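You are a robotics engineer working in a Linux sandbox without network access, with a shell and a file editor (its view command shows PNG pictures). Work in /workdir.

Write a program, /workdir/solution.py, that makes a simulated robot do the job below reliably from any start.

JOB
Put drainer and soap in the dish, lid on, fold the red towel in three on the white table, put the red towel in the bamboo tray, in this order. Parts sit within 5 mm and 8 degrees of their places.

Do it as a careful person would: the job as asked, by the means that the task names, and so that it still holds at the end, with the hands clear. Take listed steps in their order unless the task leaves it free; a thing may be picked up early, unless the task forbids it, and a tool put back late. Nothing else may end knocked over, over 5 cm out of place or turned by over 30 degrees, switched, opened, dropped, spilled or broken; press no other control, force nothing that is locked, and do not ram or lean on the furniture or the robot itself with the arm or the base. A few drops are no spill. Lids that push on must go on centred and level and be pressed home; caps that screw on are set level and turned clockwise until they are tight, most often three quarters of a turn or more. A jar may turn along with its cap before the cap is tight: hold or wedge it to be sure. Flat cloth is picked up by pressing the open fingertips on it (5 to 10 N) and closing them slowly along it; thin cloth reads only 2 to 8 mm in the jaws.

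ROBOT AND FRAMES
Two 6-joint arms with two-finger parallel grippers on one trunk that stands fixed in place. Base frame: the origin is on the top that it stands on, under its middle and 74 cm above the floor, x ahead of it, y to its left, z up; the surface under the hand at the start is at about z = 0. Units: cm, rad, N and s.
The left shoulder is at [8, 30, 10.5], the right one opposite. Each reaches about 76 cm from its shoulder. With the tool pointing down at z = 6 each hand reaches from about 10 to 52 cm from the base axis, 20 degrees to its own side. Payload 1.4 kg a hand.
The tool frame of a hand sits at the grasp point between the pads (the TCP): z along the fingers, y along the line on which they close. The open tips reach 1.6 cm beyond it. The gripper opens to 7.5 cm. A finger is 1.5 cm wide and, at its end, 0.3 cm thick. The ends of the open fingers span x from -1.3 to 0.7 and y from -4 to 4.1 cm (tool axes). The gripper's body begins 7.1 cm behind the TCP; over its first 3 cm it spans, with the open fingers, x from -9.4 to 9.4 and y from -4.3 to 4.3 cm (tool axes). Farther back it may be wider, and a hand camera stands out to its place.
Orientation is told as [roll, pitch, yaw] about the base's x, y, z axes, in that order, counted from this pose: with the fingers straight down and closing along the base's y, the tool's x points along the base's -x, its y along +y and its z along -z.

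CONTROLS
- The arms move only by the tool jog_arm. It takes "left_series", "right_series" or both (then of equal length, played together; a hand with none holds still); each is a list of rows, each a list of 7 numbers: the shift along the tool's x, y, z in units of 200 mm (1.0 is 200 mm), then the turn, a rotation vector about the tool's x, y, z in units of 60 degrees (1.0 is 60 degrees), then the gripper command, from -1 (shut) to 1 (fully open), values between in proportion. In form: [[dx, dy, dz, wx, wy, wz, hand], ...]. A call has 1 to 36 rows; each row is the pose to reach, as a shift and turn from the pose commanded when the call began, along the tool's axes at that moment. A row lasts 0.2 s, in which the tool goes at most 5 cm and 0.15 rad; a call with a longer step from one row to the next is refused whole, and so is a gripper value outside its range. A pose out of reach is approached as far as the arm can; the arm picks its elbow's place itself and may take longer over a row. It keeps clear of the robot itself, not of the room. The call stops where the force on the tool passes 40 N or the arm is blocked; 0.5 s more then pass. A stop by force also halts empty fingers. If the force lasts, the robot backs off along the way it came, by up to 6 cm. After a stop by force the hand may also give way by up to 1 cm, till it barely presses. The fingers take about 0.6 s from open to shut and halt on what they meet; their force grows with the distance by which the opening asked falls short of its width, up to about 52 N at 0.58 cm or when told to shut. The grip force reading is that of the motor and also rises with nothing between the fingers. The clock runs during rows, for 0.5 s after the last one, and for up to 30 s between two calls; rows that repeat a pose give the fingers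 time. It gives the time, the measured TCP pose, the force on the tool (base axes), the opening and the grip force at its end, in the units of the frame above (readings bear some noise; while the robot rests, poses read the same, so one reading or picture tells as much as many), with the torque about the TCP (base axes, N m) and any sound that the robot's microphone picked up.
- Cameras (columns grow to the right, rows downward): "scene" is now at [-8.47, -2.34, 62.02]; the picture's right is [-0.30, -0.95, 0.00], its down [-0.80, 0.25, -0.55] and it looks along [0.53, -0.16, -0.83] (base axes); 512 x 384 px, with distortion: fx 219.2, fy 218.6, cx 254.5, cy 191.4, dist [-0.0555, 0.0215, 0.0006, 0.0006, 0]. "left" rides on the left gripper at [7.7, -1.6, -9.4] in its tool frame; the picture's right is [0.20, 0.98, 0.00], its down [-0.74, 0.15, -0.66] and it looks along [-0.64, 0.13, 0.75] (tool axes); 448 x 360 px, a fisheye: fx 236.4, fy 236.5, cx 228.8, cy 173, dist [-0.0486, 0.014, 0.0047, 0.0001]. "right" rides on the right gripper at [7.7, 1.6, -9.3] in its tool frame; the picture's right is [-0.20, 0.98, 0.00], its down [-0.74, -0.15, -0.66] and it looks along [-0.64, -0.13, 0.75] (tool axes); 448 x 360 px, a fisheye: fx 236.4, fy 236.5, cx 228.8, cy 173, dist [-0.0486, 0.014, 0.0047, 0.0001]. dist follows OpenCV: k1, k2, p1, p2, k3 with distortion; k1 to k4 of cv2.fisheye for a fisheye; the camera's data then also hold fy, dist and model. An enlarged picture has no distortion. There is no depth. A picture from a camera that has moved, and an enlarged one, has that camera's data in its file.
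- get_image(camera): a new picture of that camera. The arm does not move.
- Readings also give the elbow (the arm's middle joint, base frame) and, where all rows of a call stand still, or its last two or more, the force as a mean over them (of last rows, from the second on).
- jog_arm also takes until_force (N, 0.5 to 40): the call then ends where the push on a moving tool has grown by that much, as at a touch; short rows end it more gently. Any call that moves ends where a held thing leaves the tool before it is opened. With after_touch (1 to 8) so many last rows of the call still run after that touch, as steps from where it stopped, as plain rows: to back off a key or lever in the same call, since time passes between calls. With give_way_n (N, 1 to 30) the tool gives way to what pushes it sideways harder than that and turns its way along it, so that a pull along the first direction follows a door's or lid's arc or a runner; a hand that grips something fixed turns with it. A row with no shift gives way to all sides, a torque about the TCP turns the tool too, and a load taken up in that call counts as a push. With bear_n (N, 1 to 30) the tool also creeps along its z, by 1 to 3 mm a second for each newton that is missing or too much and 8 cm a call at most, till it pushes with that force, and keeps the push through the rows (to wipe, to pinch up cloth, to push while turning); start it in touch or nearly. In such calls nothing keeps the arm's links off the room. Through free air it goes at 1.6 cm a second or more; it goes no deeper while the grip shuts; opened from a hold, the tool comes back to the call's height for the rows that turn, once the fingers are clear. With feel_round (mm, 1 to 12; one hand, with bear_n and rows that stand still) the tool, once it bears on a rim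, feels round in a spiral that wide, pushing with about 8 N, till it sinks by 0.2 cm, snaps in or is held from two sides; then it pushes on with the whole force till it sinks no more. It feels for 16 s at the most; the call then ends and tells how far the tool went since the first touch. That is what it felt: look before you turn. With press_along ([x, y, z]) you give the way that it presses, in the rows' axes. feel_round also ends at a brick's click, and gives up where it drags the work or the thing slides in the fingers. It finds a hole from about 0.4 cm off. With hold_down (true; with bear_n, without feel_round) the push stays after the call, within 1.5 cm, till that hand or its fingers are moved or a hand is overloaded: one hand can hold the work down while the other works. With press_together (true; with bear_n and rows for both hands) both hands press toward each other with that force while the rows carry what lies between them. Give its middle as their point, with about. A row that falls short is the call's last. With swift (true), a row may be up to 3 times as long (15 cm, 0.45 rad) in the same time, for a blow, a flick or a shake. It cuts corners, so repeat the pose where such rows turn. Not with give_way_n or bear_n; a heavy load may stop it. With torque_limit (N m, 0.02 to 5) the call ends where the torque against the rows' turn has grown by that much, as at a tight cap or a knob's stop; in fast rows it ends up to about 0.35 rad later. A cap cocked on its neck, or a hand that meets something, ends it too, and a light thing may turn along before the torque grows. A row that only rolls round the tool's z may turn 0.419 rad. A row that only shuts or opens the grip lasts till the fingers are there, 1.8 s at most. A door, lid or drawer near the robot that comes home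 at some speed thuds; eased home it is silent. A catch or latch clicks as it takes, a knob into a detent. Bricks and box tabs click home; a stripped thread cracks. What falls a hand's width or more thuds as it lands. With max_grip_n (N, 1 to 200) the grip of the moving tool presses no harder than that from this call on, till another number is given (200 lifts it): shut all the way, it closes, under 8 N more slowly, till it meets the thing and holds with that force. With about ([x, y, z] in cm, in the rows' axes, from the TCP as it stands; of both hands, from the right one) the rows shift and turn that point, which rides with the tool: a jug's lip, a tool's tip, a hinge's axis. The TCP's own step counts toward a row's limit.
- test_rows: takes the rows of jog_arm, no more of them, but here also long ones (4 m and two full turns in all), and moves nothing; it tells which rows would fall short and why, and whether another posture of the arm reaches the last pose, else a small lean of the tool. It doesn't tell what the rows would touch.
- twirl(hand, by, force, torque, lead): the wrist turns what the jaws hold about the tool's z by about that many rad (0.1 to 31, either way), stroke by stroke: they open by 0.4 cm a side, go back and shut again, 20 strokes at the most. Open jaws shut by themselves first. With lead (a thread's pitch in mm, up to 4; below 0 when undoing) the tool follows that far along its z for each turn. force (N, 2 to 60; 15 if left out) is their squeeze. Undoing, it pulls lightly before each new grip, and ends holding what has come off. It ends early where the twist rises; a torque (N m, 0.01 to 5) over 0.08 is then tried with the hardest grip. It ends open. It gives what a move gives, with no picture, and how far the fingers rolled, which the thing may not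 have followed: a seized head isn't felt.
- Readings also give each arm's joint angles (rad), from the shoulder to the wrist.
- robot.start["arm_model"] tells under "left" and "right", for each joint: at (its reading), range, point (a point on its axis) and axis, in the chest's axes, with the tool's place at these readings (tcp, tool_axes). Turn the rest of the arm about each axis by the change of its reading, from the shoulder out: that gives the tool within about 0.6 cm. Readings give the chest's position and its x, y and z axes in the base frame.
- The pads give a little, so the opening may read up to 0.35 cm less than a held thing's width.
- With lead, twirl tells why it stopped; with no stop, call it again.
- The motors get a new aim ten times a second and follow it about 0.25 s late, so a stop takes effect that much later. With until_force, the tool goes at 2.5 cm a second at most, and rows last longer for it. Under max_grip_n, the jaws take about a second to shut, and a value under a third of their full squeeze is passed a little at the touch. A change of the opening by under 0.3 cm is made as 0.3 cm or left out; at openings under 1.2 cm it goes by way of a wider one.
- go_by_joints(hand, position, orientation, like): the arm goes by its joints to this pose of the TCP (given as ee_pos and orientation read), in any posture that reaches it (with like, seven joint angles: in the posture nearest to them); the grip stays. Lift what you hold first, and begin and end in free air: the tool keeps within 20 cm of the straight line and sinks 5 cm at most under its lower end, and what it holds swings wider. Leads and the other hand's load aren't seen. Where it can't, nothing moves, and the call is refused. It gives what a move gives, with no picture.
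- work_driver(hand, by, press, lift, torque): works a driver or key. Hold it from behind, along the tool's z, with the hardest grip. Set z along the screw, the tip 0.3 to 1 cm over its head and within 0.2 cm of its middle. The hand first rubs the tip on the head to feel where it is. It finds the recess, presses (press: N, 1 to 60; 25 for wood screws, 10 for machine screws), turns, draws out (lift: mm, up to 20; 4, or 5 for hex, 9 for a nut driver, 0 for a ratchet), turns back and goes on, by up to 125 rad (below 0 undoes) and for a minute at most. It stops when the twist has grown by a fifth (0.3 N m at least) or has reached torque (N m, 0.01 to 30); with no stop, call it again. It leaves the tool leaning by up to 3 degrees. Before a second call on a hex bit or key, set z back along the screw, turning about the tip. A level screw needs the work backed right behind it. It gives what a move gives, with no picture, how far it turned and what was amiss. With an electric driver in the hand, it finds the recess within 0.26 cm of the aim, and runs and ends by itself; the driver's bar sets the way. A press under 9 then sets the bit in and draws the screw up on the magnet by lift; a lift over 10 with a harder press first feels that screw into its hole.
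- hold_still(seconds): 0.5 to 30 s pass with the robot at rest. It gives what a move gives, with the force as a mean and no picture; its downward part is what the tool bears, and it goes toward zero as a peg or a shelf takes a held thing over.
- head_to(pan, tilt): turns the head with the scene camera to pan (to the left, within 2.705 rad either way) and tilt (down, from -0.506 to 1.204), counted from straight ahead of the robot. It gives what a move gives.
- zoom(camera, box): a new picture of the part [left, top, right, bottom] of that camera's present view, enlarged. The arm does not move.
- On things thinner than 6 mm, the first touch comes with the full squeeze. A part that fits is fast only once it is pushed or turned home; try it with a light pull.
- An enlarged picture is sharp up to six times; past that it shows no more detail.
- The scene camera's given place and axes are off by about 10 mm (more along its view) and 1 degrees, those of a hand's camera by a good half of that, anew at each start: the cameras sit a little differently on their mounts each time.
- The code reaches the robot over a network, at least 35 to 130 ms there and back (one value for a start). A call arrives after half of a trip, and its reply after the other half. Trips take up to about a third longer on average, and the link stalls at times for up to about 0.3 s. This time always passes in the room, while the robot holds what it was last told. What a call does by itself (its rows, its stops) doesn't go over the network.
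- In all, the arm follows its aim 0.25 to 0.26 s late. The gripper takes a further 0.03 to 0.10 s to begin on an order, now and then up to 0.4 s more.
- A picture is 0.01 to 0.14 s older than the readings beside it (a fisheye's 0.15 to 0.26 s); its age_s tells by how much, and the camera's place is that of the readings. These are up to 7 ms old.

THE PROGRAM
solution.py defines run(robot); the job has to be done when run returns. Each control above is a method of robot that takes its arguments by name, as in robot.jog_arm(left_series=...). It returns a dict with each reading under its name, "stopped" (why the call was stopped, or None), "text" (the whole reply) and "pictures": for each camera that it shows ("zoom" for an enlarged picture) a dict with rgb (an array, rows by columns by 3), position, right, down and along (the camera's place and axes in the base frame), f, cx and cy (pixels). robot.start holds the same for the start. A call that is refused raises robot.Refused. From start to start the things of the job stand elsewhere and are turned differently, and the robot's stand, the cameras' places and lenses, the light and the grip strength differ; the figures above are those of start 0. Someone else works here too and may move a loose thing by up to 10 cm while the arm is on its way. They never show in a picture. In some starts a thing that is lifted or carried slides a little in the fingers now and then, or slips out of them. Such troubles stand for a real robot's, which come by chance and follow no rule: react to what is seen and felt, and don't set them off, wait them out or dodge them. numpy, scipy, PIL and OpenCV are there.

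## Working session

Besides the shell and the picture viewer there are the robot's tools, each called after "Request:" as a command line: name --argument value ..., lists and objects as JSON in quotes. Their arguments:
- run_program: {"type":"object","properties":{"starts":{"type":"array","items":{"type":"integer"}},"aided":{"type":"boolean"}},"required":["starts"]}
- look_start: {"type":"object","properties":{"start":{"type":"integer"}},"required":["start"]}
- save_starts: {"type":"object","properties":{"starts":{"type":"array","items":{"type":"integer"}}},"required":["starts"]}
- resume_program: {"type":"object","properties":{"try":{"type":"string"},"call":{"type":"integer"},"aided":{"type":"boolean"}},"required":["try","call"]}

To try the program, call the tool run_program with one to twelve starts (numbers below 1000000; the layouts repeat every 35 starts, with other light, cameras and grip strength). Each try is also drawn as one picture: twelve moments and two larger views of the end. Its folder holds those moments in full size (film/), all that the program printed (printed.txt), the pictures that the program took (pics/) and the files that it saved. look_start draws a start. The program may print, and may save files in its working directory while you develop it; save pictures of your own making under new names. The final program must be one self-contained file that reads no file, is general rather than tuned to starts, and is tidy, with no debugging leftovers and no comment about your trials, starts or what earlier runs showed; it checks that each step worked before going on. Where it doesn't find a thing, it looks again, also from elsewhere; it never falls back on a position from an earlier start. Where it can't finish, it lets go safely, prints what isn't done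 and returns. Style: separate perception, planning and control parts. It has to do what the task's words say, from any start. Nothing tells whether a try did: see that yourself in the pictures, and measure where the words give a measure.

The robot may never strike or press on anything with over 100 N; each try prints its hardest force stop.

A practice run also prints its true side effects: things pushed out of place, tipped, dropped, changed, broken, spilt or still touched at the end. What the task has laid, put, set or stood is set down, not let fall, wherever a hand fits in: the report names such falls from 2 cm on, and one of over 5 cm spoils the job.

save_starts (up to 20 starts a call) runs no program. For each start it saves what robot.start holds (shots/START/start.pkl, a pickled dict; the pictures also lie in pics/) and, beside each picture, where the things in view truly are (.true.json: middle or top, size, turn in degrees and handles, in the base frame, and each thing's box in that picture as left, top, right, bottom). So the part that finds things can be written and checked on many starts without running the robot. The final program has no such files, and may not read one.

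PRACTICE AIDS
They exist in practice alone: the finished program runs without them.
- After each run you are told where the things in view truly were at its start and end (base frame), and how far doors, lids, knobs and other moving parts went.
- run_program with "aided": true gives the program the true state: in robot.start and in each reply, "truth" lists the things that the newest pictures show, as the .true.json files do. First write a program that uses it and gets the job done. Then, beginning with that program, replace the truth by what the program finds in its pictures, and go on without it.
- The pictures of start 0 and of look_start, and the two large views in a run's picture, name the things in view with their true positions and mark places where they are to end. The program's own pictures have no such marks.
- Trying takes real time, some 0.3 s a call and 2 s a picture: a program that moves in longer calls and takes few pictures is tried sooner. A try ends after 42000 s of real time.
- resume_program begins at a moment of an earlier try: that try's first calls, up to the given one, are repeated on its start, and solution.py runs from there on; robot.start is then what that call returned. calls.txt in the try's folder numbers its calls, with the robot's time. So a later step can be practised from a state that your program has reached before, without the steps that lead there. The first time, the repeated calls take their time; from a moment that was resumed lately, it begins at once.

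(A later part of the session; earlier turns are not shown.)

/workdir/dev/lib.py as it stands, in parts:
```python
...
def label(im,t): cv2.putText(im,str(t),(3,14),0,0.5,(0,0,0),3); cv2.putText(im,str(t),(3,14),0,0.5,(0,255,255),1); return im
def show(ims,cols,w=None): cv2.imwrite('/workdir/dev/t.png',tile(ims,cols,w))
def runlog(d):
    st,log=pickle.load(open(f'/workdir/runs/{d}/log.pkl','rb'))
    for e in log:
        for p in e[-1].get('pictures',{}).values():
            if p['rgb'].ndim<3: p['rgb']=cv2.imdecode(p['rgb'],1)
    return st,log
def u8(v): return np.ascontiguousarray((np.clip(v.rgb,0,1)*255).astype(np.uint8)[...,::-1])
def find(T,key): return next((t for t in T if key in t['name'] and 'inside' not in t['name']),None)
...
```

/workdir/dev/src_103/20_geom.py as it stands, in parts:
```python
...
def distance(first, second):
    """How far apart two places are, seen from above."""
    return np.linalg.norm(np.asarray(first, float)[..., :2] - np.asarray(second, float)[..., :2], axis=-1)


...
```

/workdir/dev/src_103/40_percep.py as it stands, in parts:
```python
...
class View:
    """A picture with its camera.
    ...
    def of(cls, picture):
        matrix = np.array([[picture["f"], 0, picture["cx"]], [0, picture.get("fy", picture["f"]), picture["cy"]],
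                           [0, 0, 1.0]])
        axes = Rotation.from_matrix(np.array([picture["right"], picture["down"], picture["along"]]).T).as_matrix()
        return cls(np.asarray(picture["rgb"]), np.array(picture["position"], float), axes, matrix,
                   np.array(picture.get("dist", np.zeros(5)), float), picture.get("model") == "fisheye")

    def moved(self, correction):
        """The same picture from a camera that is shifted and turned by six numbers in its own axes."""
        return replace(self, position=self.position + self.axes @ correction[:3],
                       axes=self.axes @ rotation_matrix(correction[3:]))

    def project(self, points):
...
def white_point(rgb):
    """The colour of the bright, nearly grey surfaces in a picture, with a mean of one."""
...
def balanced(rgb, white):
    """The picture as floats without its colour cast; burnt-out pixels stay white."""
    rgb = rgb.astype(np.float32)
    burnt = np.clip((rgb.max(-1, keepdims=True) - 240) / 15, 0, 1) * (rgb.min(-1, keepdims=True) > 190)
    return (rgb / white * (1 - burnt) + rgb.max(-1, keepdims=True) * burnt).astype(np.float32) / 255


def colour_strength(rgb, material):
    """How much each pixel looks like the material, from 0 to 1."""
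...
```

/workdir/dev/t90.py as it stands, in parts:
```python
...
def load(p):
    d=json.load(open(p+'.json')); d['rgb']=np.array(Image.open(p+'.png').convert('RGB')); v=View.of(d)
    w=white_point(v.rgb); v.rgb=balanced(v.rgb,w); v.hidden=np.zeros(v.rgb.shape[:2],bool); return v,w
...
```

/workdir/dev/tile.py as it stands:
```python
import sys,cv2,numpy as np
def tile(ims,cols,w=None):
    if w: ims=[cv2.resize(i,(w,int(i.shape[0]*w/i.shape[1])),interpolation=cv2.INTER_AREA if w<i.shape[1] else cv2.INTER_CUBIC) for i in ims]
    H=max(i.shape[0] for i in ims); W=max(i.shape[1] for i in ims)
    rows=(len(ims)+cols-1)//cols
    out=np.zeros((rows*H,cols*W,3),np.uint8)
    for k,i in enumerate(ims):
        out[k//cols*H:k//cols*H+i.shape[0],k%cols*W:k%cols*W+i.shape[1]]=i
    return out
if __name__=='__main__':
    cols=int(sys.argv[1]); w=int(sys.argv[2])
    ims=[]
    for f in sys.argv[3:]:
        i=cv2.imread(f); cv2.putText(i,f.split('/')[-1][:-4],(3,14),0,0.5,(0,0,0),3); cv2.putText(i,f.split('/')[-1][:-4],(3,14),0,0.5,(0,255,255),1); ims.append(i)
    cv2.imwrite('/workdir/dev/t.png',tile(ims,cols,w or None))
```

View /workdir/dev/t.png

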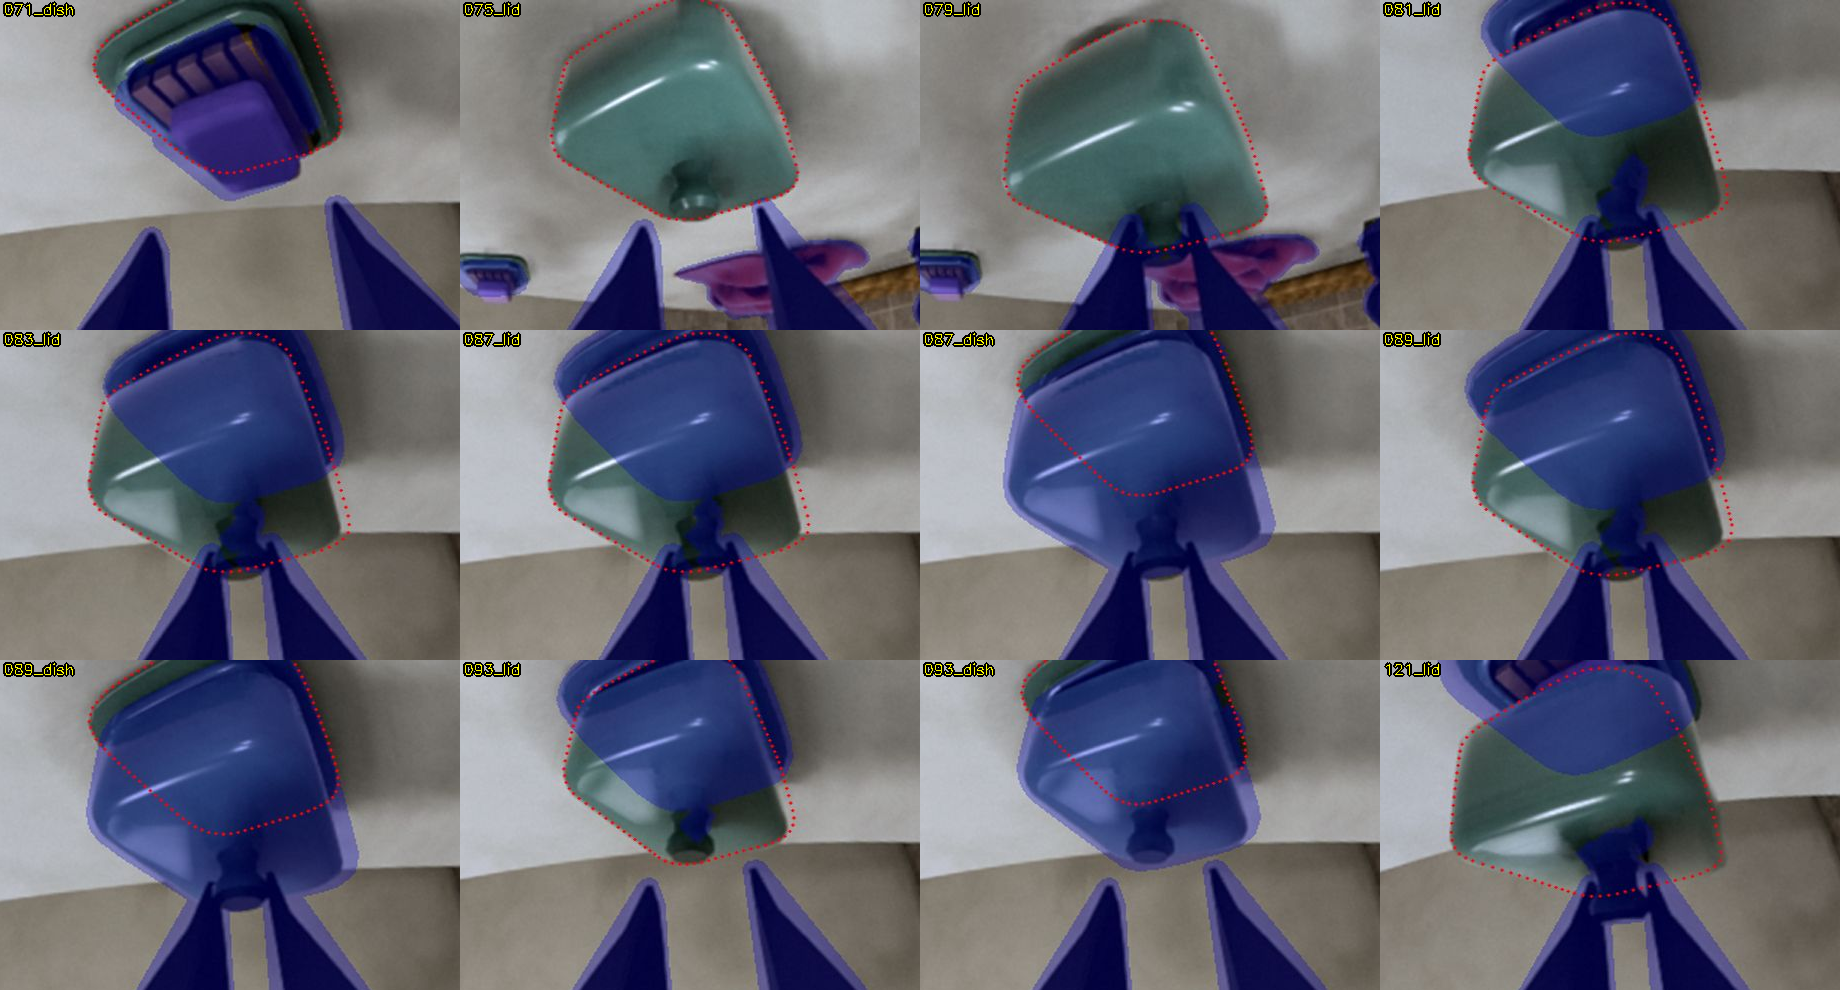

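```bash
cd /workdir/dev && cat src/42_things.py; sed -n 95,138p src/40_percep.py
```

```text
# ======================================================================================================================
# Perception: rigid things
# ======================================================================================================================

def rounded_ring(half_length, half_width, radius, height):
    angles = np.radians(np.arange(0, 91, 15)[None] + np.arange(0, 360, 90)[:, None])
    corners = np.array([[1, 1], [-1, 1], [-1, -1], [1, -1]]) * (half_length - radius, half_width - radius)
    return at_height((corners[:, None] + radius * direction(angles)).reshape(-1, 2), height)


def bulged_ring(half_length, half_width, power, height):
    rays = direction(np.radians(np.arange(0, 360, 7.5)))
    return at_height(rays / np.linalg.norm(rays, power, axis=1, keepdims=True) * (half_length, half_width), height)


class Shape:
    """A thing as the convex hull of some rings. Its origin is the middle of its foot, and x runs along its length.

    Below `mirrors` its sides show the table rather than their own colour.
    """

    def __init__(self, name, material, height, rings, mirrors=-1.0):
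        self.name, self.material, self.height, self.mirrors = name, material, height, mirrors
        self.points = np.concatenate(rings)
        self.half = self.points[:, :2].max(0)


DISH = Shape("dish", "teal", 1.3, [bulged_ring(6.17, 4.56, 4.9, 0.1), bulged_ring(6.2, 4.59, 4.9, 0.3),
                                   rounded_ring(5.05, 3.45, 1.65, 1.2)])
DRAINER = Shape("drainer", "wood", 1.3, [rounded_ring(4.2, 2.6, 0.1, height) for height in (0.55, 1.3)])
SOAP = Shape("soap", "purple", 1.9, [rounded_ring(3.1 - inset, 2.0 - inset, 0.6 - inset, height)
                                     for inset, height in ((0.3, 0.08), (0, 0.55), (0, 1.35), (0.3, 1.82))])
LID = Shape("lid", "teal", 6.3, [rounded_ring(5.67 - inset, 4.07 - inset, 2.1 - inset, height)
                                 for inset, height in ((0, 0), (0, 3.6), (0.13, 4.0), (0.6, 4.2))], mirrors=3.0)
TRAY = Shape("tray", "wood", 2.8, [rounded_ring(18.5 - inset, 12.5 - inset, 1.6 - inset, height)
                                   for inset, height in ((0.2, 0), (0, 0.4), (0, 2.6), (0.2, 2.8))])
RIM_WIDTH = 0.9
RIM_HALF = TRAY.half - RIM_WIDTH / 2
THINGS = (TRAY, LID, DISH, SOAP, DRAINER)
TABLE_HALF = np.array([69.0, 35.0])
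SEAT = {DRAINER: 0.6, SOAP: 1.9, LID: 0.5}


def outline(view, shape, pose, count=96):
    """Evenly spaced points of the thing's outline as this camera sees it, in the thing's own frame."""
    rays = placed(shape.points, pose) - view.position
    along = unit(rays.mean(0))
    right = unit(np.cross(view.axes[:, 1], along))
    flat = rays @ np.stack([right, np.cross(along, right)], 1) / (rays @ along)[:, None]
    hull = cv2.convexHull(flat.astype(np.float32), returnPoints=False)[:, 0]
    hull = np.append(hull, hull[0])
    length = np.append(0, np.cumsum(np.linalg.norm(np.diff(flat[hull], axis=0), axis=1)))
    marks = np.linspace(0, length[-1], count, endpoint=False)
    return np.stack([np.interp(marks, length, column) for column in shape.points[hull].T], 1)


def silhouette(view, shape, pose, margin=0.0):
    pixels = view.project(placed(outline(view, shape, pose, 48), pose))
    return hull_mask(view, [pixels], margin * scale_at(view, pose[0]))


def material_map(view, shape):
    """Where the picture shows the thing's material, with its slots filled in."""
    strength = colour_strength(view.rgb, shape.material)
    if shape is DRAINER:
        slot = int(0.45 * view.matrix[0, 0] / (view.position[2] / max(-view.axes[2, 2], 0.6))) | 1
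        disc = cv2.getStructuringElement(cv2.MORPH_ELLIPSE, (slot + 2, slot + 2))
        strength = strength if view.fisheye else np.maximum(strength, pale_wood(view.rgb, 16 * slot))
        strength = cv2.morphologyEx(strength, cv2.MORPH_CLOSE, disc)
    return strength


def edges_near(rgb, strength, hidden, pixels, reach):
    """For each point of an outline: its outward normal, the edge's place, whether there is one, whether it is hidden.

    The edge is the steepest change of colour close to where the material ends.
    """
    outward = -normal(unit(np.roll(pixels, -1, 0) - np.roll(pixels, 1, 0)))
    along = np.linspace(-1.4, 1.4, 57) * reach
    places = pixels[:, None] + outward[:, None] * along[:, None]
    step = along[1] - along[0]
    blur = max(1.0 / step, 1.0)
    profile = sample(strength, places)
    fall = -ndimage.gaussian_filter1d(profile, blur, axis=1, order=1) * blur * 2.5
    beyond = np.maximum.accumulate(ndimage.uniform_filter1d(profile, 5, axis=1)[:, ::-1], 1)[:, ::-1]
    beyond = beyond[:, np.minimum(np.arange(57) + int(3 * blur) + 2, 56)]
    best = (fall * (1.05 - beyond) * (np.abs(along) <= reach)).argmax(1)
    change = np.linalg.norm(ndimage.gaussian_filter1d(sample(rgb, places), blur, axis=1, order=1), axis=-1)
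    weight = ((change + 1e-4) * np.exp(-((along - along[best, None]) / max(2.5, step)) ** 2)) ** 6
    edges = pixels + outward * (weight @ along / weight.sum(1))[:, None]
    inside = np.all((edges > 3) & (edges < np.array(strength.shape[::-1]) - 4), 1)
    found, within = fall[np.arange(len(pixels)), best] > 0.2, sample(rgb, pixels - 3 * outward)
    washed_out = ~found & ((within.min(-1) > 0.93) | (within.max(-1) < 0.17))
    return outward, edges, found, (sample(hidden, edges) > 0.1) | (sample(hidden, pixels) > 0.1) | ~inside | washed_out


def shifted(pose, change):
    return pose[0] + change[:3], rotation_matrix(change[3:]) @ pose[1]


ON_TABLE = np.array([5, 5, 1e-3, 1e-4, 1e-4, 1])


def fit_outline(view, shape, pose, spread=ON_TABLE, hidden=False, reaches=(1.2, 0.6, 0.3, 0.25)):
    """The pose near this one in which the outline lies on the picture's edges.

    Also gives the share of the outline's visible part that agrees, and the share of it that is visible. Glare eats
    into glazed things, so on them an edge well inside the outline counts for little.
    """
    strength, hidden = material_map(view, shape), (view.hidden | hidden).astype(np.float32)
    change, glare = np.zeros(6), 2.0 if shape.material == "teal" else 50.0
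    for reach in reaches:
        now = shifted(pose, change * spread)
        points = outline(view, shape, now)
        scale = scale_at(view, now[0])
        outward, edges, found, unknown = edges_near(view.rgb, strength, hidden, view.project(placed(points, now)),
                                                    max(reach * scale, 2.5))
        unknown |= points[:, 2] < shape.mirrors
        found, noise = found & ~unknown, max(0.03, 0.006 * shape.half[0]) * scale + 0.5

        def misses(x):
            return ((view.project(placed(points, shifted(pose, x * spread))) - edges) * outward).sum(1)

        def costs(x):
            error = misses(x)[found] / (noise + 0.25 * (reach - reaches[-1]) * scale)
            error = np.where(error > 0, glare * np.tanh(error / glare), error)
            return np.append(np.sign(error) * np.sqrt(np.log1p(error ** 2)) * 0.6, x)

        change = least_squares(costs, change, method="lm", diff_step=1e-4, xtol=1e-4).x
    agrees = found & (np.abs(misses(change)) < 2 * noise)
    return shifted(pose, change * spread), agrees.sum() / max((~unknown).sum(), 1), (~unknown).mean()


def search_outline(view, shape, pose, reach, turns=(0.0,), hidden=False):
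    """The pose, slid by up to `reach` and turned, whose outline best parts the material from what is round it."""
    strength, known = material_map(view, shape), (~(view.hidden | hidden)).astype(np.float32)
    band = 0.09 * shape.half[0] + 0.1
    slides = at_height(square_grid((0, 0), reach, band * 0.8).reshape(-1, 2), 0.0)
    best = (-np.inf, pose)
    for turn in turns:
        turned = (pose[0], turn_about(2, turn) @ pose[1])
        points = outline(view, shape, turned, 40)
        pixels = view.project(placed(points, turned))
        outward = -normal(unit(np.roll(pixels, -1, 0) - np.roll(pixels, 1, 0))) * band * scale_at(view, pose[0])
        keep = points[:, 2] >= shape.mirrors
        pixels = view.project(placed(points[keep], turned) + slides[:, None])
        inner, outer = pixels - outward[keep], pixels + outward[keep]
        weight = sample(known, inner) * sample(known, outer)
        scores = ((sample(strength, inner) - sample(strength, outer)) * weight).sum(1) / (weight.sum(1) + 20)
        if scores.max() > best[0]:
            best = (scores.max(), (pose[0] + slides[scores.argmax()], turned[1]))
    return best[1], best[0]


def find_table(view):
    """The pose of the table top: the rectangle that is brighter than its surroundings all along its edge."""
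    length, width = (2 * TABLE_HALF).astype(int)
    white = np.log(view.rgb.min(-1) + 0.05)
    known = (view.rgb.max(-1) > 0.15) & ~colour_mask(view.rgb, "red") & ~colour_mask(view.rgb, "teal")
    best = (-np.inf, None)
    for yaw in np.radians(np.arange(0, 180, 1.0)):
        grid = placed(at_height(square_grid((0, 0), 120, 1.0), 0.0), standing((25, 10), yaw))
        pixels = view.project(grid)
        values, seen = sample(white, pixels), sample(known.astype(np.float32), pixels) * view.sees(grid)
        score = 0.0
        for axis, span, gap in ((0, length, width), (1, width, length)):
            rise = np.clip(np.roll(values, -1, axis) - np.roll(values, 1, axis), -0.25, 0.25)
            rise *= np.roll(seen, -1, axis) * np.roll(seen, 1, axis)
            rise = ndimage.uniform_filter1d(rise, span, 1 - axis, mode="constant") * span
            score += ndimage.shift(rise, np.eye(2)[axis] * gap / 2, order=0)
            score -= ndimage.shift(rise, -np.eye(2)[axis] * gap / 2, order=0)
        if score.max() > best[0]:
            best = (score.max(), standing(grid.reshape(-1, 3)[score.argmax()], yaw))
    return best[1]


def table_margin(table, points):
    """How far inside the table's edge the points are."""
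    local = (np.asarray(points, float)[..., :2] - table[0][:2]) @ table[1][:2, :2]
    return (TABLE_HALF - np.abs(local)).min(-1)


def patches(view, table, material, size, height, without=False):
    """The places on the table where most of a material lies within about `size`, the best first."""
    grid = at_height(square_grid((35, 10), 85, 0.5), height)
    pixels = view.project(grid)
    amount = sample(colour_strength(view.rgb, material), pixels)
    if material == "wood":
        amount = np.maximum(amount, pale_wood(sample(view.rgb, pixels), 3 * size))
    amount *= sample((~(view.hidden | without)).astype(np.float32), pixels) * view.sees(grid)
    amount *= (table_margin(table, grid) > 1) & (grid[..., 0] > 2)
    amount = cv2.GaussianBlur(amount, (0, 0), size)
    peaks = (amount == ndimage.maximum_filter(amount, int(3 * size) | 1)) & (amount > 0.1)
    return grid[peaks][np.argsort(-amount[peaks])][:, :2]


# Each material's hue, how far that may stray (degrees), and its least saturation in the shade and in glare.
COLOURS = {"red": (6, 14, 0.38, 0.32), "wood": (35, 13, 0.29, 0.16), "teal": (160, 48, 0.12, 0.12),
           "purple": (290, 56, 0.12, 0.12), "leaf": (150, 40, 0.25, 0.25)}
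FINGERTIP = np.array([0.48, 0.17, 1.6])
FINGER = np.array([[0.55, 0, 1.6], [0.55, 0.35, 1.6], [-0.6, 0, 1.6], [0.6, 0, -1], [-1.3, 0, -1], [0.5, 2.4, -5],
                   [0.5, 2.6, -7], [0.3, 0, -7], [-4, 0, -7], [-4, 2.6, -7], [-0.3, 1.3, -2]])
PLATE_HOLES = np.array([[4, 21, 0.1], [8, 21, 0.1], [4, 25, 0.1], [8, 25, 0.1], [4, 35, 0.1], [4, 39, 0.1]])


def white_point(rgb):
    """The colour of the bright, nearly grey surfaces in a picture, with a mean of one."""
    pixels = rgb[::3, ::3].reshape(-1, 3).astype(np.float32)
    high, low = pixels.max(1), pixels.min(1)
    pixels = pixels[(high < 250) & (low > 0.55 * high) & (low > 40)]
    if len(pixels) < 200:
        return None
    pixels = pixels[pixels.sum(1) >= np.percentile(pixels.sum(1), 60)]
    return np.median(pixels / pixels.mean(1, keepdims=True), 0)


def balanced(rgb, white):
    """The picture as floats without its colour cast; burnt-out pixels stay white."""
    rgb = rgb.astype(np.float32)
    burnt = np.clip((rgb.max(-1, keepdims=True) - 240) / 15, 0, 1) * (rgb.min(-1, keepdims=True) > 190)
    return (rgb / white * (1 - burnt) + rgb.max(-1, keepdims=True) * burnt).astype(np.float32) / 255


def colour_strength(rgb, material):
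    """How much each pixel looks like the material, from 0 to 1."""
    hue, spread, *saturations = COLOURS[material]
    hsv = cv2.cvtColor(cv2.GaussianBlur(rgb, (0, 0), 0.8), cv2.COLOR_RGB2HSV)
    saturation = np.interp(hsv[..., 2], (0.55, 0.85), saturations).astype(np.float32)
    by_hue = 0.5 + (spread - np.abs(wrap(hsv[..., 0] - hue, 360))) / (0.6 * spread)
    by_saturation = 0.5 + (hsv[..., 1] - saturation) / np.minimum(1.2 * saturation, 0.2)
    by_chroma = hsv[..., 1] * hsv[..., 2] / 0.045 - 0.5
    return np.clip(np.minimum(np.minimum(by_hue, by_saturation), by_chroma), 0, 1)


def colour_mask(rgb, material):
    return colour_strength(rgb, material) > 0.5
```

```bash
cd /workdir/dev && cat > t130.py <<'E'
from lib import *
st,log=runlog('104_start663'); ims=[]
for k in (79,81,87,89):
    p=log[k-1][-1]['pictures']['right']
    v=View.of(p); w=white_point(v.rgb); v.rgb=balanced(v.rgb,w)
    c=lambda im: cv2.resize(im[:190,100:330],None,fx=2,fy=2,interpolation=cv2.INTER_CUBIC)
    ims.append((label(c(u8(v)),k),c(cv2.cvtColor((colour_strength(v.rgb,'teal')*255).astype(np.uint8),cv2.COLOR_GRAY2BGR))))
    hsv=cv2.cvtColor(cv2.GaussianBlur(v.rgb,(0,0),0.8),cv2.COLOR_RGB2HSV)
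    if k==81: print(hsv[125,270:305:2])
show([i[0] for i in ims]+[i[1] for i in ims],4)
E
python3 t130.py
```

```text
[[124.33   0.14   0.19]
 [132.93   0.16   0.19]
 [135.94   0.16   0.2 ]
 [136.17   0.16   0.2 ]
 [134.81   0.16   0.19]
 [138.21   0.17   0.2 ]
 [141.13   0.18   0.2 ]
 [144.05   0.2    0.2 ]
 [139.15   0.17   0.2 ]
 [131.05   0.16   0.21]
 [ 85.82   0.15   0.22]
 [ 50.35   0.14   0.3 ]
 [ 38.13   0.15   0.37]
 [ 36.36   0.16   0.37]
 [ 36.5    0.17   0.36]
 [ 36.54   0.17   0.35]
 [ 36.56   0.17   0.35]
 [ 36.62   0.18   0.35]]
```

View /workdir/dev/t.png

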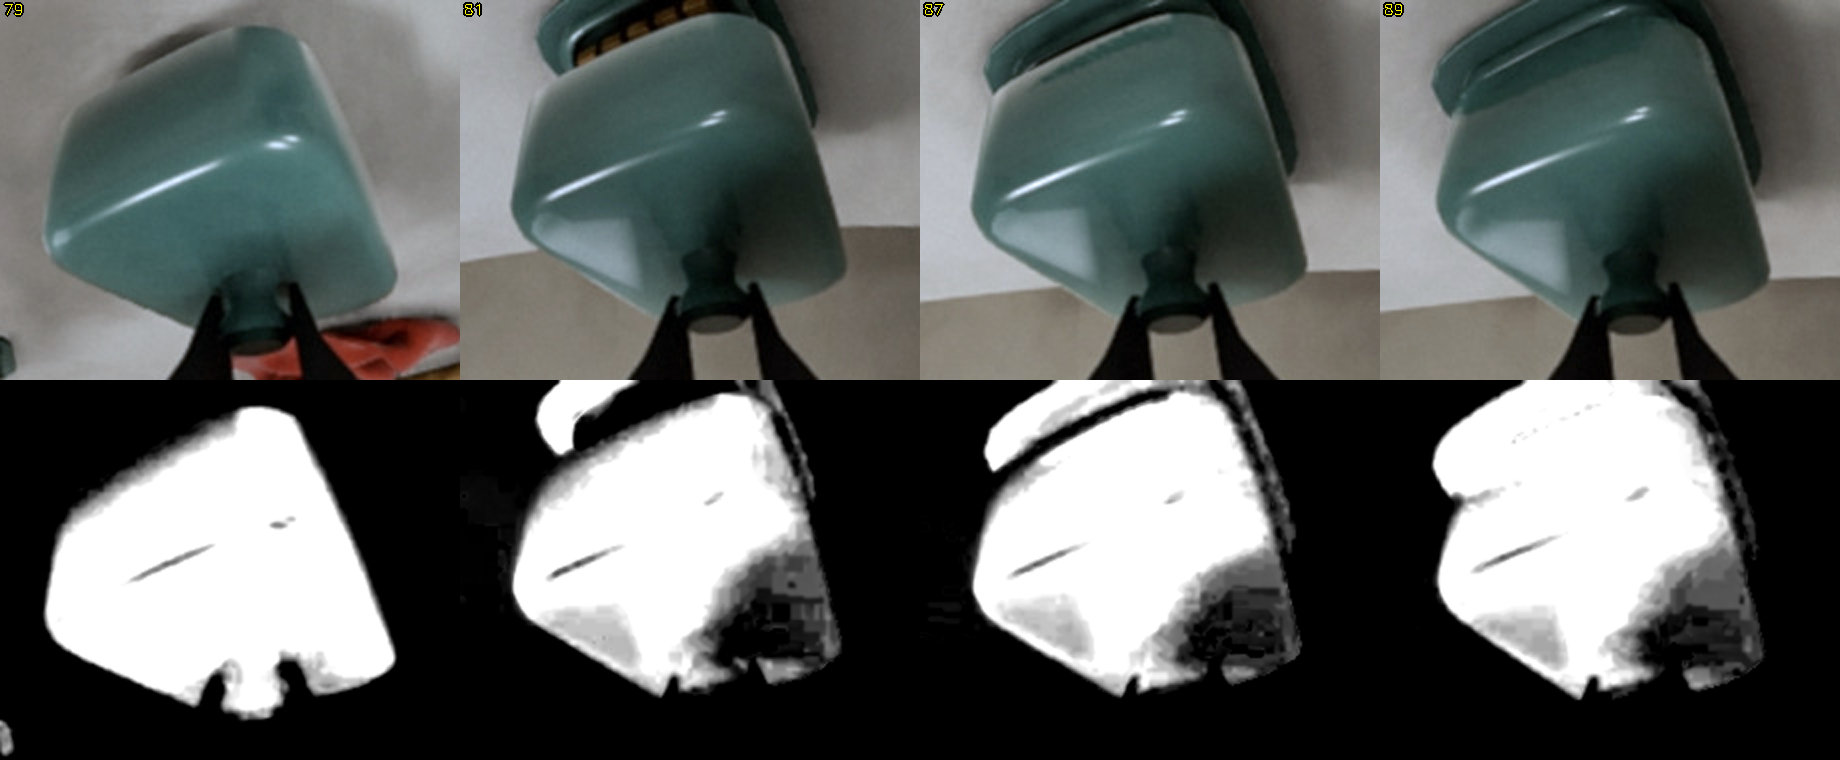

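Request:
resume_program --try "103_start665" --call 39 --aided true

```text
start 665: the program ran to its end; ended at 528 s after 482 calls; force stops 0; side effects: none; picture: runs/105_start665/film.png
truly, at the start (base frame, cm): teal soap dish middle [36.2, -34.8, 0.7], turned 57.0 degrees; slatted soap drainer middle [46.4, -19.6, 0.7], turned 160.0 degrees; purple soap bar middle [35.4, -11.2, 1.0], turned -110.0 degrees; teal china lid middle [18.6, -16.9, 3.2], turned -149.0 degrees; red towel middle [43.0, 4.0, 1.8], its own corners [[56.0, 10.4, 0.3], [40.1, 10.7, 0.3], [22.4, 2.6, 0.5], [48.8, -9.4, 0.3]], 33% lying open; white table top [31.8, 7.7, 0.0], turned 76.0 degrees; bamboo tray inside top [47.2, 46.7, 0.6], turned 97.0 degrees; bamboo tray middle [47.2, 46.7, 1.4], turned 97.0 degrees
truly, at the end (base frame, cm): teal soap dish middle [36.2, -34.8, 0.7], turned 57.0 degrees; teal china lid middle [36.1, -34.7, 3.7], turned -123.0 degrees; red towel middle [43.0, 4.0, 1.8], its own corners [[56.0, 10.4, 0.3], [40.1, 10.7, 0.3], [22.4, 2.6, 0.5], [48.8, -9.4, 0.3]], 33% lying open; white table top [31.8, 7.7, 0.0], turned 76.0 degrees; bamboo tray inside top [47.2, 46.7, 0.6], turned 97.0 degrees
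```

```bash
cd /workdir/runs; d=$(ls -d 105*); echo $d; grep "failed\|FAILED\|plan\|SITS\|nudge\|found drainer\|!\|Failed" $d/out.txt | cut -c1-140 | head -40
```

```text
105_start665
12 37s/16 found drainer 0.50 None
16 46s/23 found drainer 0.50 None
20 52s/32 found drainer 0.50 None
25 61s/44 found drainer 0.50 None
28 63s/48 found drainer 0.50 None
33 71s/61 found drainer 0.50 None
39 77s/73 found drainer 0.50 None
46 83s/84 found drainer 0.65 [32.35,29.84,0.0]
46 83s/85 nudge drainer left 0.00 [-0.87,-4.92,0.0]
48 89s/90 failed the drainer is not where it should be
59 96s/104 found drainer 0.50 None
62 96s/107 found drainer 0.50 None
67 103s/116 found drainer 0.50 None
72 110s/125 found drainer 0.50 None
78 118s/137 found drainer 0.50 None
82 121s/142 found drainer 0.50 None
88 129s/154 found drainer 0.50 None
96 134s/167 found drainer 0.50 None
100 141s/175 found drainer 0.71 [32.48,29.88,0.0]
100 141s/175 nudge drainer left 0.00 [-0.87,-4.92,0.0]
102 145s/182 failed the drainer is not where it should be
113 153s/198 found drainer 0.50 None
116 153s/201 found drainer 0.50 None
121 160s/208 found drainer 0.50 None
126 167s/218 found drainer 0.50 None
132 175s/230 found drainer 0.50 None
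136 178s/236 found drainer 0.50 None
142 185s/247 found drainer 0.50 None
150 191s/260 found drainer 0.50 None
154 198s/268 found drainer 0.73 [32.42,29.94,0.0]
154 198s/269 nudge drainer left 0.00 [-0.87,-4.92,0.0]
156 202s/275 failed the drainer is not where it should be
167 209s/291 found drainer 0.50 None
170 209s/294 found drainer 0.50 None
175 217s/302 found drainer 0.50 None
180 224s/312 found drainer 0.50 None
186 232s/323 found drainer 0.50 None
190 235s/328 found drainer 0.50 None
195 242s/338 found drainer 0.50 None
203 248s/349 found drainer 0.50 None
```

```bash
cd /workdir/runs && grep "failed\|FAILED\|plan\|SITS\|nudge\|found drainer\|!\|Failed\|DONE" 105_start665/out.txt | grep -v None$ | cut -c1-140 | sed -n 10,40p; cd ../dev; cat > t131.py <<'E'
from lib import *
st,log=runlog('105_start665')
for k in (11,12):
    r=log[k-1][-1]; print(k,log[k-1][1],[t for t in r.get('truth',[]) if 'drainer' in t['name']])
E
python3 t131.py; sed -n 20,60p lib.py; cat exp/p4.py
```

```text
207 255s/356 found drainer 0.73 [32.41,30.0,0.0]
207 255s/357 nudge drainer left 0.00 [-0.87,-4.92,0.0]
209 259s/363 failed the drainer is not where it should be
260 311s/440 found drainer 0.73 [32.47,29.96,0.0]
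260 311s/441 nudge drainer left 0.00 [-0.87,-4.92,0.0]
262 316s/446 failed the drainer is not where it should be
309 362s/517 found drainer 0.51 [41.72,-33.63,-0.0]
309 362s/517 nudge drainer right 0.00 [6.13,-5.14,0.0]
314 373s/531 nudged [9.16,-6.31,-1.25] [-10.30,2.50,-2.60]
325 379s/543 found drainer 0.60 [45.01,-34.9,-0.0]
328 379s/546 found drainer 0.68 [45.03,-34.89,-0.0]
333 386s/553 found drainer 0.70 [45.03,-34.93,-0.0]
338 393s/564 found drainer 0.67 [45.04,-34.9,-0.0]
338 393s/565 nudge drainer right 0.00 [2.5,-4.33,0.0]
343 404s/578 nudged [4.18,-5.39,-1.24] [-7.60,2.80,-1.20]
354 409s/592 found drainer 0.65 [45.52,-35.81,-0.0]
357 409s/596 found drainer 0.67 [45.54,-35.81,-0.0]
362 416s/604 found drainer 0.55 [45.53,-35.8,-0.0]
367 423s/614 found drainer 0.69 [45.53,-35.82,-0.0]
367 423s/614 plan drainer right 0.00 5.20 True
376 435s/631 ! jog_arm stopped in row 3 (right hand): the held thing left the tool; the commanded pose is now the measured one 
377 435s/631 failed the drainer has slipped
389 444s/648 found drainer 1.00 [46.67,-36.0,-0.0]
391 444s/650 found drainer 0.98 [46.67,-36.0,-0.0]
391 444s/650 plan drainer right 0.00 5.20 True
414 466s/690 SITS drainer [-0.16,0.16,0.65] 2.33 true [-0.16,0.25,0.65,0.00,0]
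423 471s/702 found drainer 1.03 [35.92,-34.85,0.6]
425 471s/703 found drainer 1.03 [35.93,-34.85,0.6]
425 471s/703 plan soap right 0.00 4.00 True
442 490s/733 SITS soap [-0.01,0.02,1.88] 1.08 true [-0.05,0.08,1.95,-2.00,0]
451 495s/743 found drainer 1.00 [36.02,-34.9,0.6]
11 zoom [{'name': 'slatted soap drainer', 'centre': [42.4, -33.2, 1.8], 'size': [8.4, 5.2, 1.3], 'yaw': -160.0, 'tilt': 14, 'foot_top_z': [0.0, 3.6]}]
12 zoom [{'name': 'slatted soap drainer', 'centre': [42.4, -33.2, 1.8], 'size': [8.4, 5.2, 1.3], 'yaw': -160.0, 'tilt': 14, 'foot_top_z': [0.0, 3.6]}]
        for p in e[-1].get('pictures',{}).values():
            if p['rgb'].ndim<3: p['rgb']=cv2.imdecode(p['rgb'],1)
    return st,log
def u8(v): return np.ascontiguousarray((np.clip(v.rgb,0,1)*255).astype(np.uint8)[...,::-1])
def find(T,key): return next((t for t in T if key in t['name'] and 'inside' not in t['name']),None)
def keep_fit(*a): pass
def truth_error(s): return None
@guarded
def run(robot):
    place=Workplace(robot); place.begin(); place.survey(THINGS); Assembly(place).run(); F = Folding(place, Sliding(place)); n = start_number(); r = np.random.default_rng(n)
    towel = F.look(); slide = plan_clearing(F.scene)
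    if slide: F.sliding.slide(*slide); towel = F.look()
    edges = towel.likely_edges(towel.corners)[1:]; cs = towel.corners
    move = (n % 2 and plan_spread([edges[k] for k in r.permutation(len(edges))], F.scene)) or plan_tug([cs[r.integers(len(cs))]], F.scene) or plan_tug(cs, F.scene)
    try: F.take(move); F.stroke(move.site, SPREAD if len(move.pinches) > 1 else TUG); F.release(0.0)
    except Failed as e: note('failed', e); F.let_go()
    for k in range(6):
        try:
            towel = F.look()
            if towel.open_edges(): return note('OPEN after', k)
            if k < 5: F.advance(towel)
        except Failed as e: note('failed', e); F.let_go()
```

```bash
cd /workdir/dev && cat > t132.py <<'E'
# collects scene close-ups that show a tilted part
from lib import *
from multiprocessing import Pool
KEY={'drainer':'drainer','soap':'soap bar','lid':'lid','dish':'dish'}
def scan(f):
    d=f.split('/')[-2]; out=[]; seen={}
    try: st,log=pickle.load(open(f,'rb'))
    except Exception: return []
    if 'truth' not in st: return []
    corr=None
    try: corr=np.array(eval([l for l in open(f'/workdir/runs/{d}/out.txt') if ' table ' in l][0].split()[-1]))
    except Exception: return []
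    rd=st; T={}; whole=None
    for e in log:
        r=e[-1]
        if 'left_ee_pos' in r: rd=r
        for t in r.get('truth',[]): T[t['name']]=t
        if 'scene' in r.get('pictures',{}): whole=r['pictures']['scene']
        if e[1]!='zoom' or e[2]['camera']!='scene' or min(rd['left_ee_pos'][2],rd['right_ee_pos'][2])<25: continue
        for n in ('drainer','soap','lid'):
            t=find(r.get('truth',[]),KEY[n])
            if t and t['tilt']>3:
                p=dict(r['pictures']['zoom']); p['rgb']=cv2.imdecode(p['rgb'],1) if p['rgb'].ndim<3 else p['rgb']
                v=View.of(p).moved(corr); off=np.abs(v.project(np.array(t['centre']))/v.rgb.shape[1::-1]-0.5).max()
                key=(n,tuple(t['centre']))
                if off<0.25 and (key not in seen or off<seen[key][0]):
                    w=whole['rgb']; w=cv2.imdecode(w,1) if w.ndim<3 else w
                    seen[key]=(off,dict(run=d,call=e[0],name=n,pic=p,corr=corr,white=white_point(w),T={k:find(list(T.values()),kk) for k,kk in KEY.items()}))
    return [v[1] for v in seen.values()]
if __name__=='__main__':
    F=[f for f in sorted(glob.glob('/workdir/runs/*/log.pkl')) if f.split('/')[-2]>='018']
    R=sum(Pool(6).map(scan,F),[]); pickle.dump(R,open('askew.pkl','wb'))
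    for r in R: t=r['T'][r['name']]; print(r['run'],r['call'],r['name'],t['tilt'],t['centre'][2],'%.1f'%distance(np.array(t['centre']),np.array(r['T']['dish']['centre'])),end=' | ')
E
nproc; time python3 t132.py
```

```text
2
020_start33 95 lid 4 4.0 0.9 | 020_start33 110 lid 10 4.2 2.5 | 020_start33 184 soap 8 1.2 6.2 | 021_start0 126 lid 4 4.1 0.6 | 022_start195 33 drainer 6 0.9 9.1 | 022_start58 94 drainer 5 1.6 0.9 | 022_start58 150 drainer 5 1.6 1.1 | 022_start58 208 drainer 5 1.6 1.1 | 022_start58 264 drainer 5 1.6 0.9 | 022_start58 316 drainer 5 1.6 1.2 | 023_start39 35 drainer 11 1.4 8.0 | 023_start64 65 drainer 15 1.3 8.0 | 024_start50 381 soap 22 2.8 2.5 | 024_start50 381 lid 22 4.9 1.3 | 030_start103 103 lid 7 4.4 1.0 | 030_start103 205 lid 8 4.4 1.3 | 030_start103 276 lid 8 4.4 1.3 | 030_start103 353 lid 4 4.0 1.1 | 030_start103 374 soap 8 1.2 6.5 | 031_start103 106 lid 4 4.1 0.5 | 031_start140 72 drainer 8 1.6 0.4 | 031_start140 141 soap 20 1.6 7.9 | 031_start140 278 lid 29 4.7 4.6 | 031_start140 301 lid 29 4.7 6.2 | 031_start140 332 soap 25 2.1 4.1 | 031_start140 329 lid 20 4.4 9.8 | 031_start140 360 soap 22 1.9 4.8 | 031_start140 368 lid 16 4.2 11.0 | 031_start140 479 soap 22 1.8 4.9 | 031_start141 38 drainer 12 1.6 6.9 | 031_start142 115 lid 20 4.9 8.6 | 031_start143 69 soap 7 1.2 8.0 | 031_start143 118 lid 148 3.1 19.2 | 031_start143 138 lid 148 3.1 19.4 | 031_start143 159 lid 148 3.1 19.6 | 031_start143 181 lid 148 3.1 25.4 | 031_start143 222 lid 180 3.2 21.2 | 031_start143 264 lid 180 3.2 21.1 | 031_start144 58 drainer 11 1.5 7.6 | 031_start145 129 drainer 19 1.5 7.4 | 031_start145 489 drainer 15 1.3 8.4 | 031_start145 1302 drainer 90 2.6 12.7 | 031_start146 32 drainer 8 1.6 0.1 | 031_start146 143 soap 12 1.7 8.4 | 031_start147 122 soap 18 1.9 7.3 | 031_start68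 145 lid 4 4.8 0.9 | 031_start68 158 lid 10 4.2 2.1 | 031_start68 409 lid 4 4.1 0.8 | 032_start81 481 lid 10 4.1 3.4 | 032_start81 554 lid 10 4.3 3.9 | 042_start423 33 drainer 9 1.4 9.9 | 049_start1009 130 lid 10 4.1 9.2 | 050_start1017 126 lid 14 4.0 9.0 | 104_start663 96 lid 8 4.4 1.3 | 104_start663 235 lid 8 4.3 1.3 | 105_start665 12 drainer 14 1.8 6.4 | 105_start665 325 drainer 10 1.4 8.4 | 105_start665 353 drainer 4 0.9 9.3 | 
real	0m7.744s
user	0m7.069s
sys	0m1.946s
```

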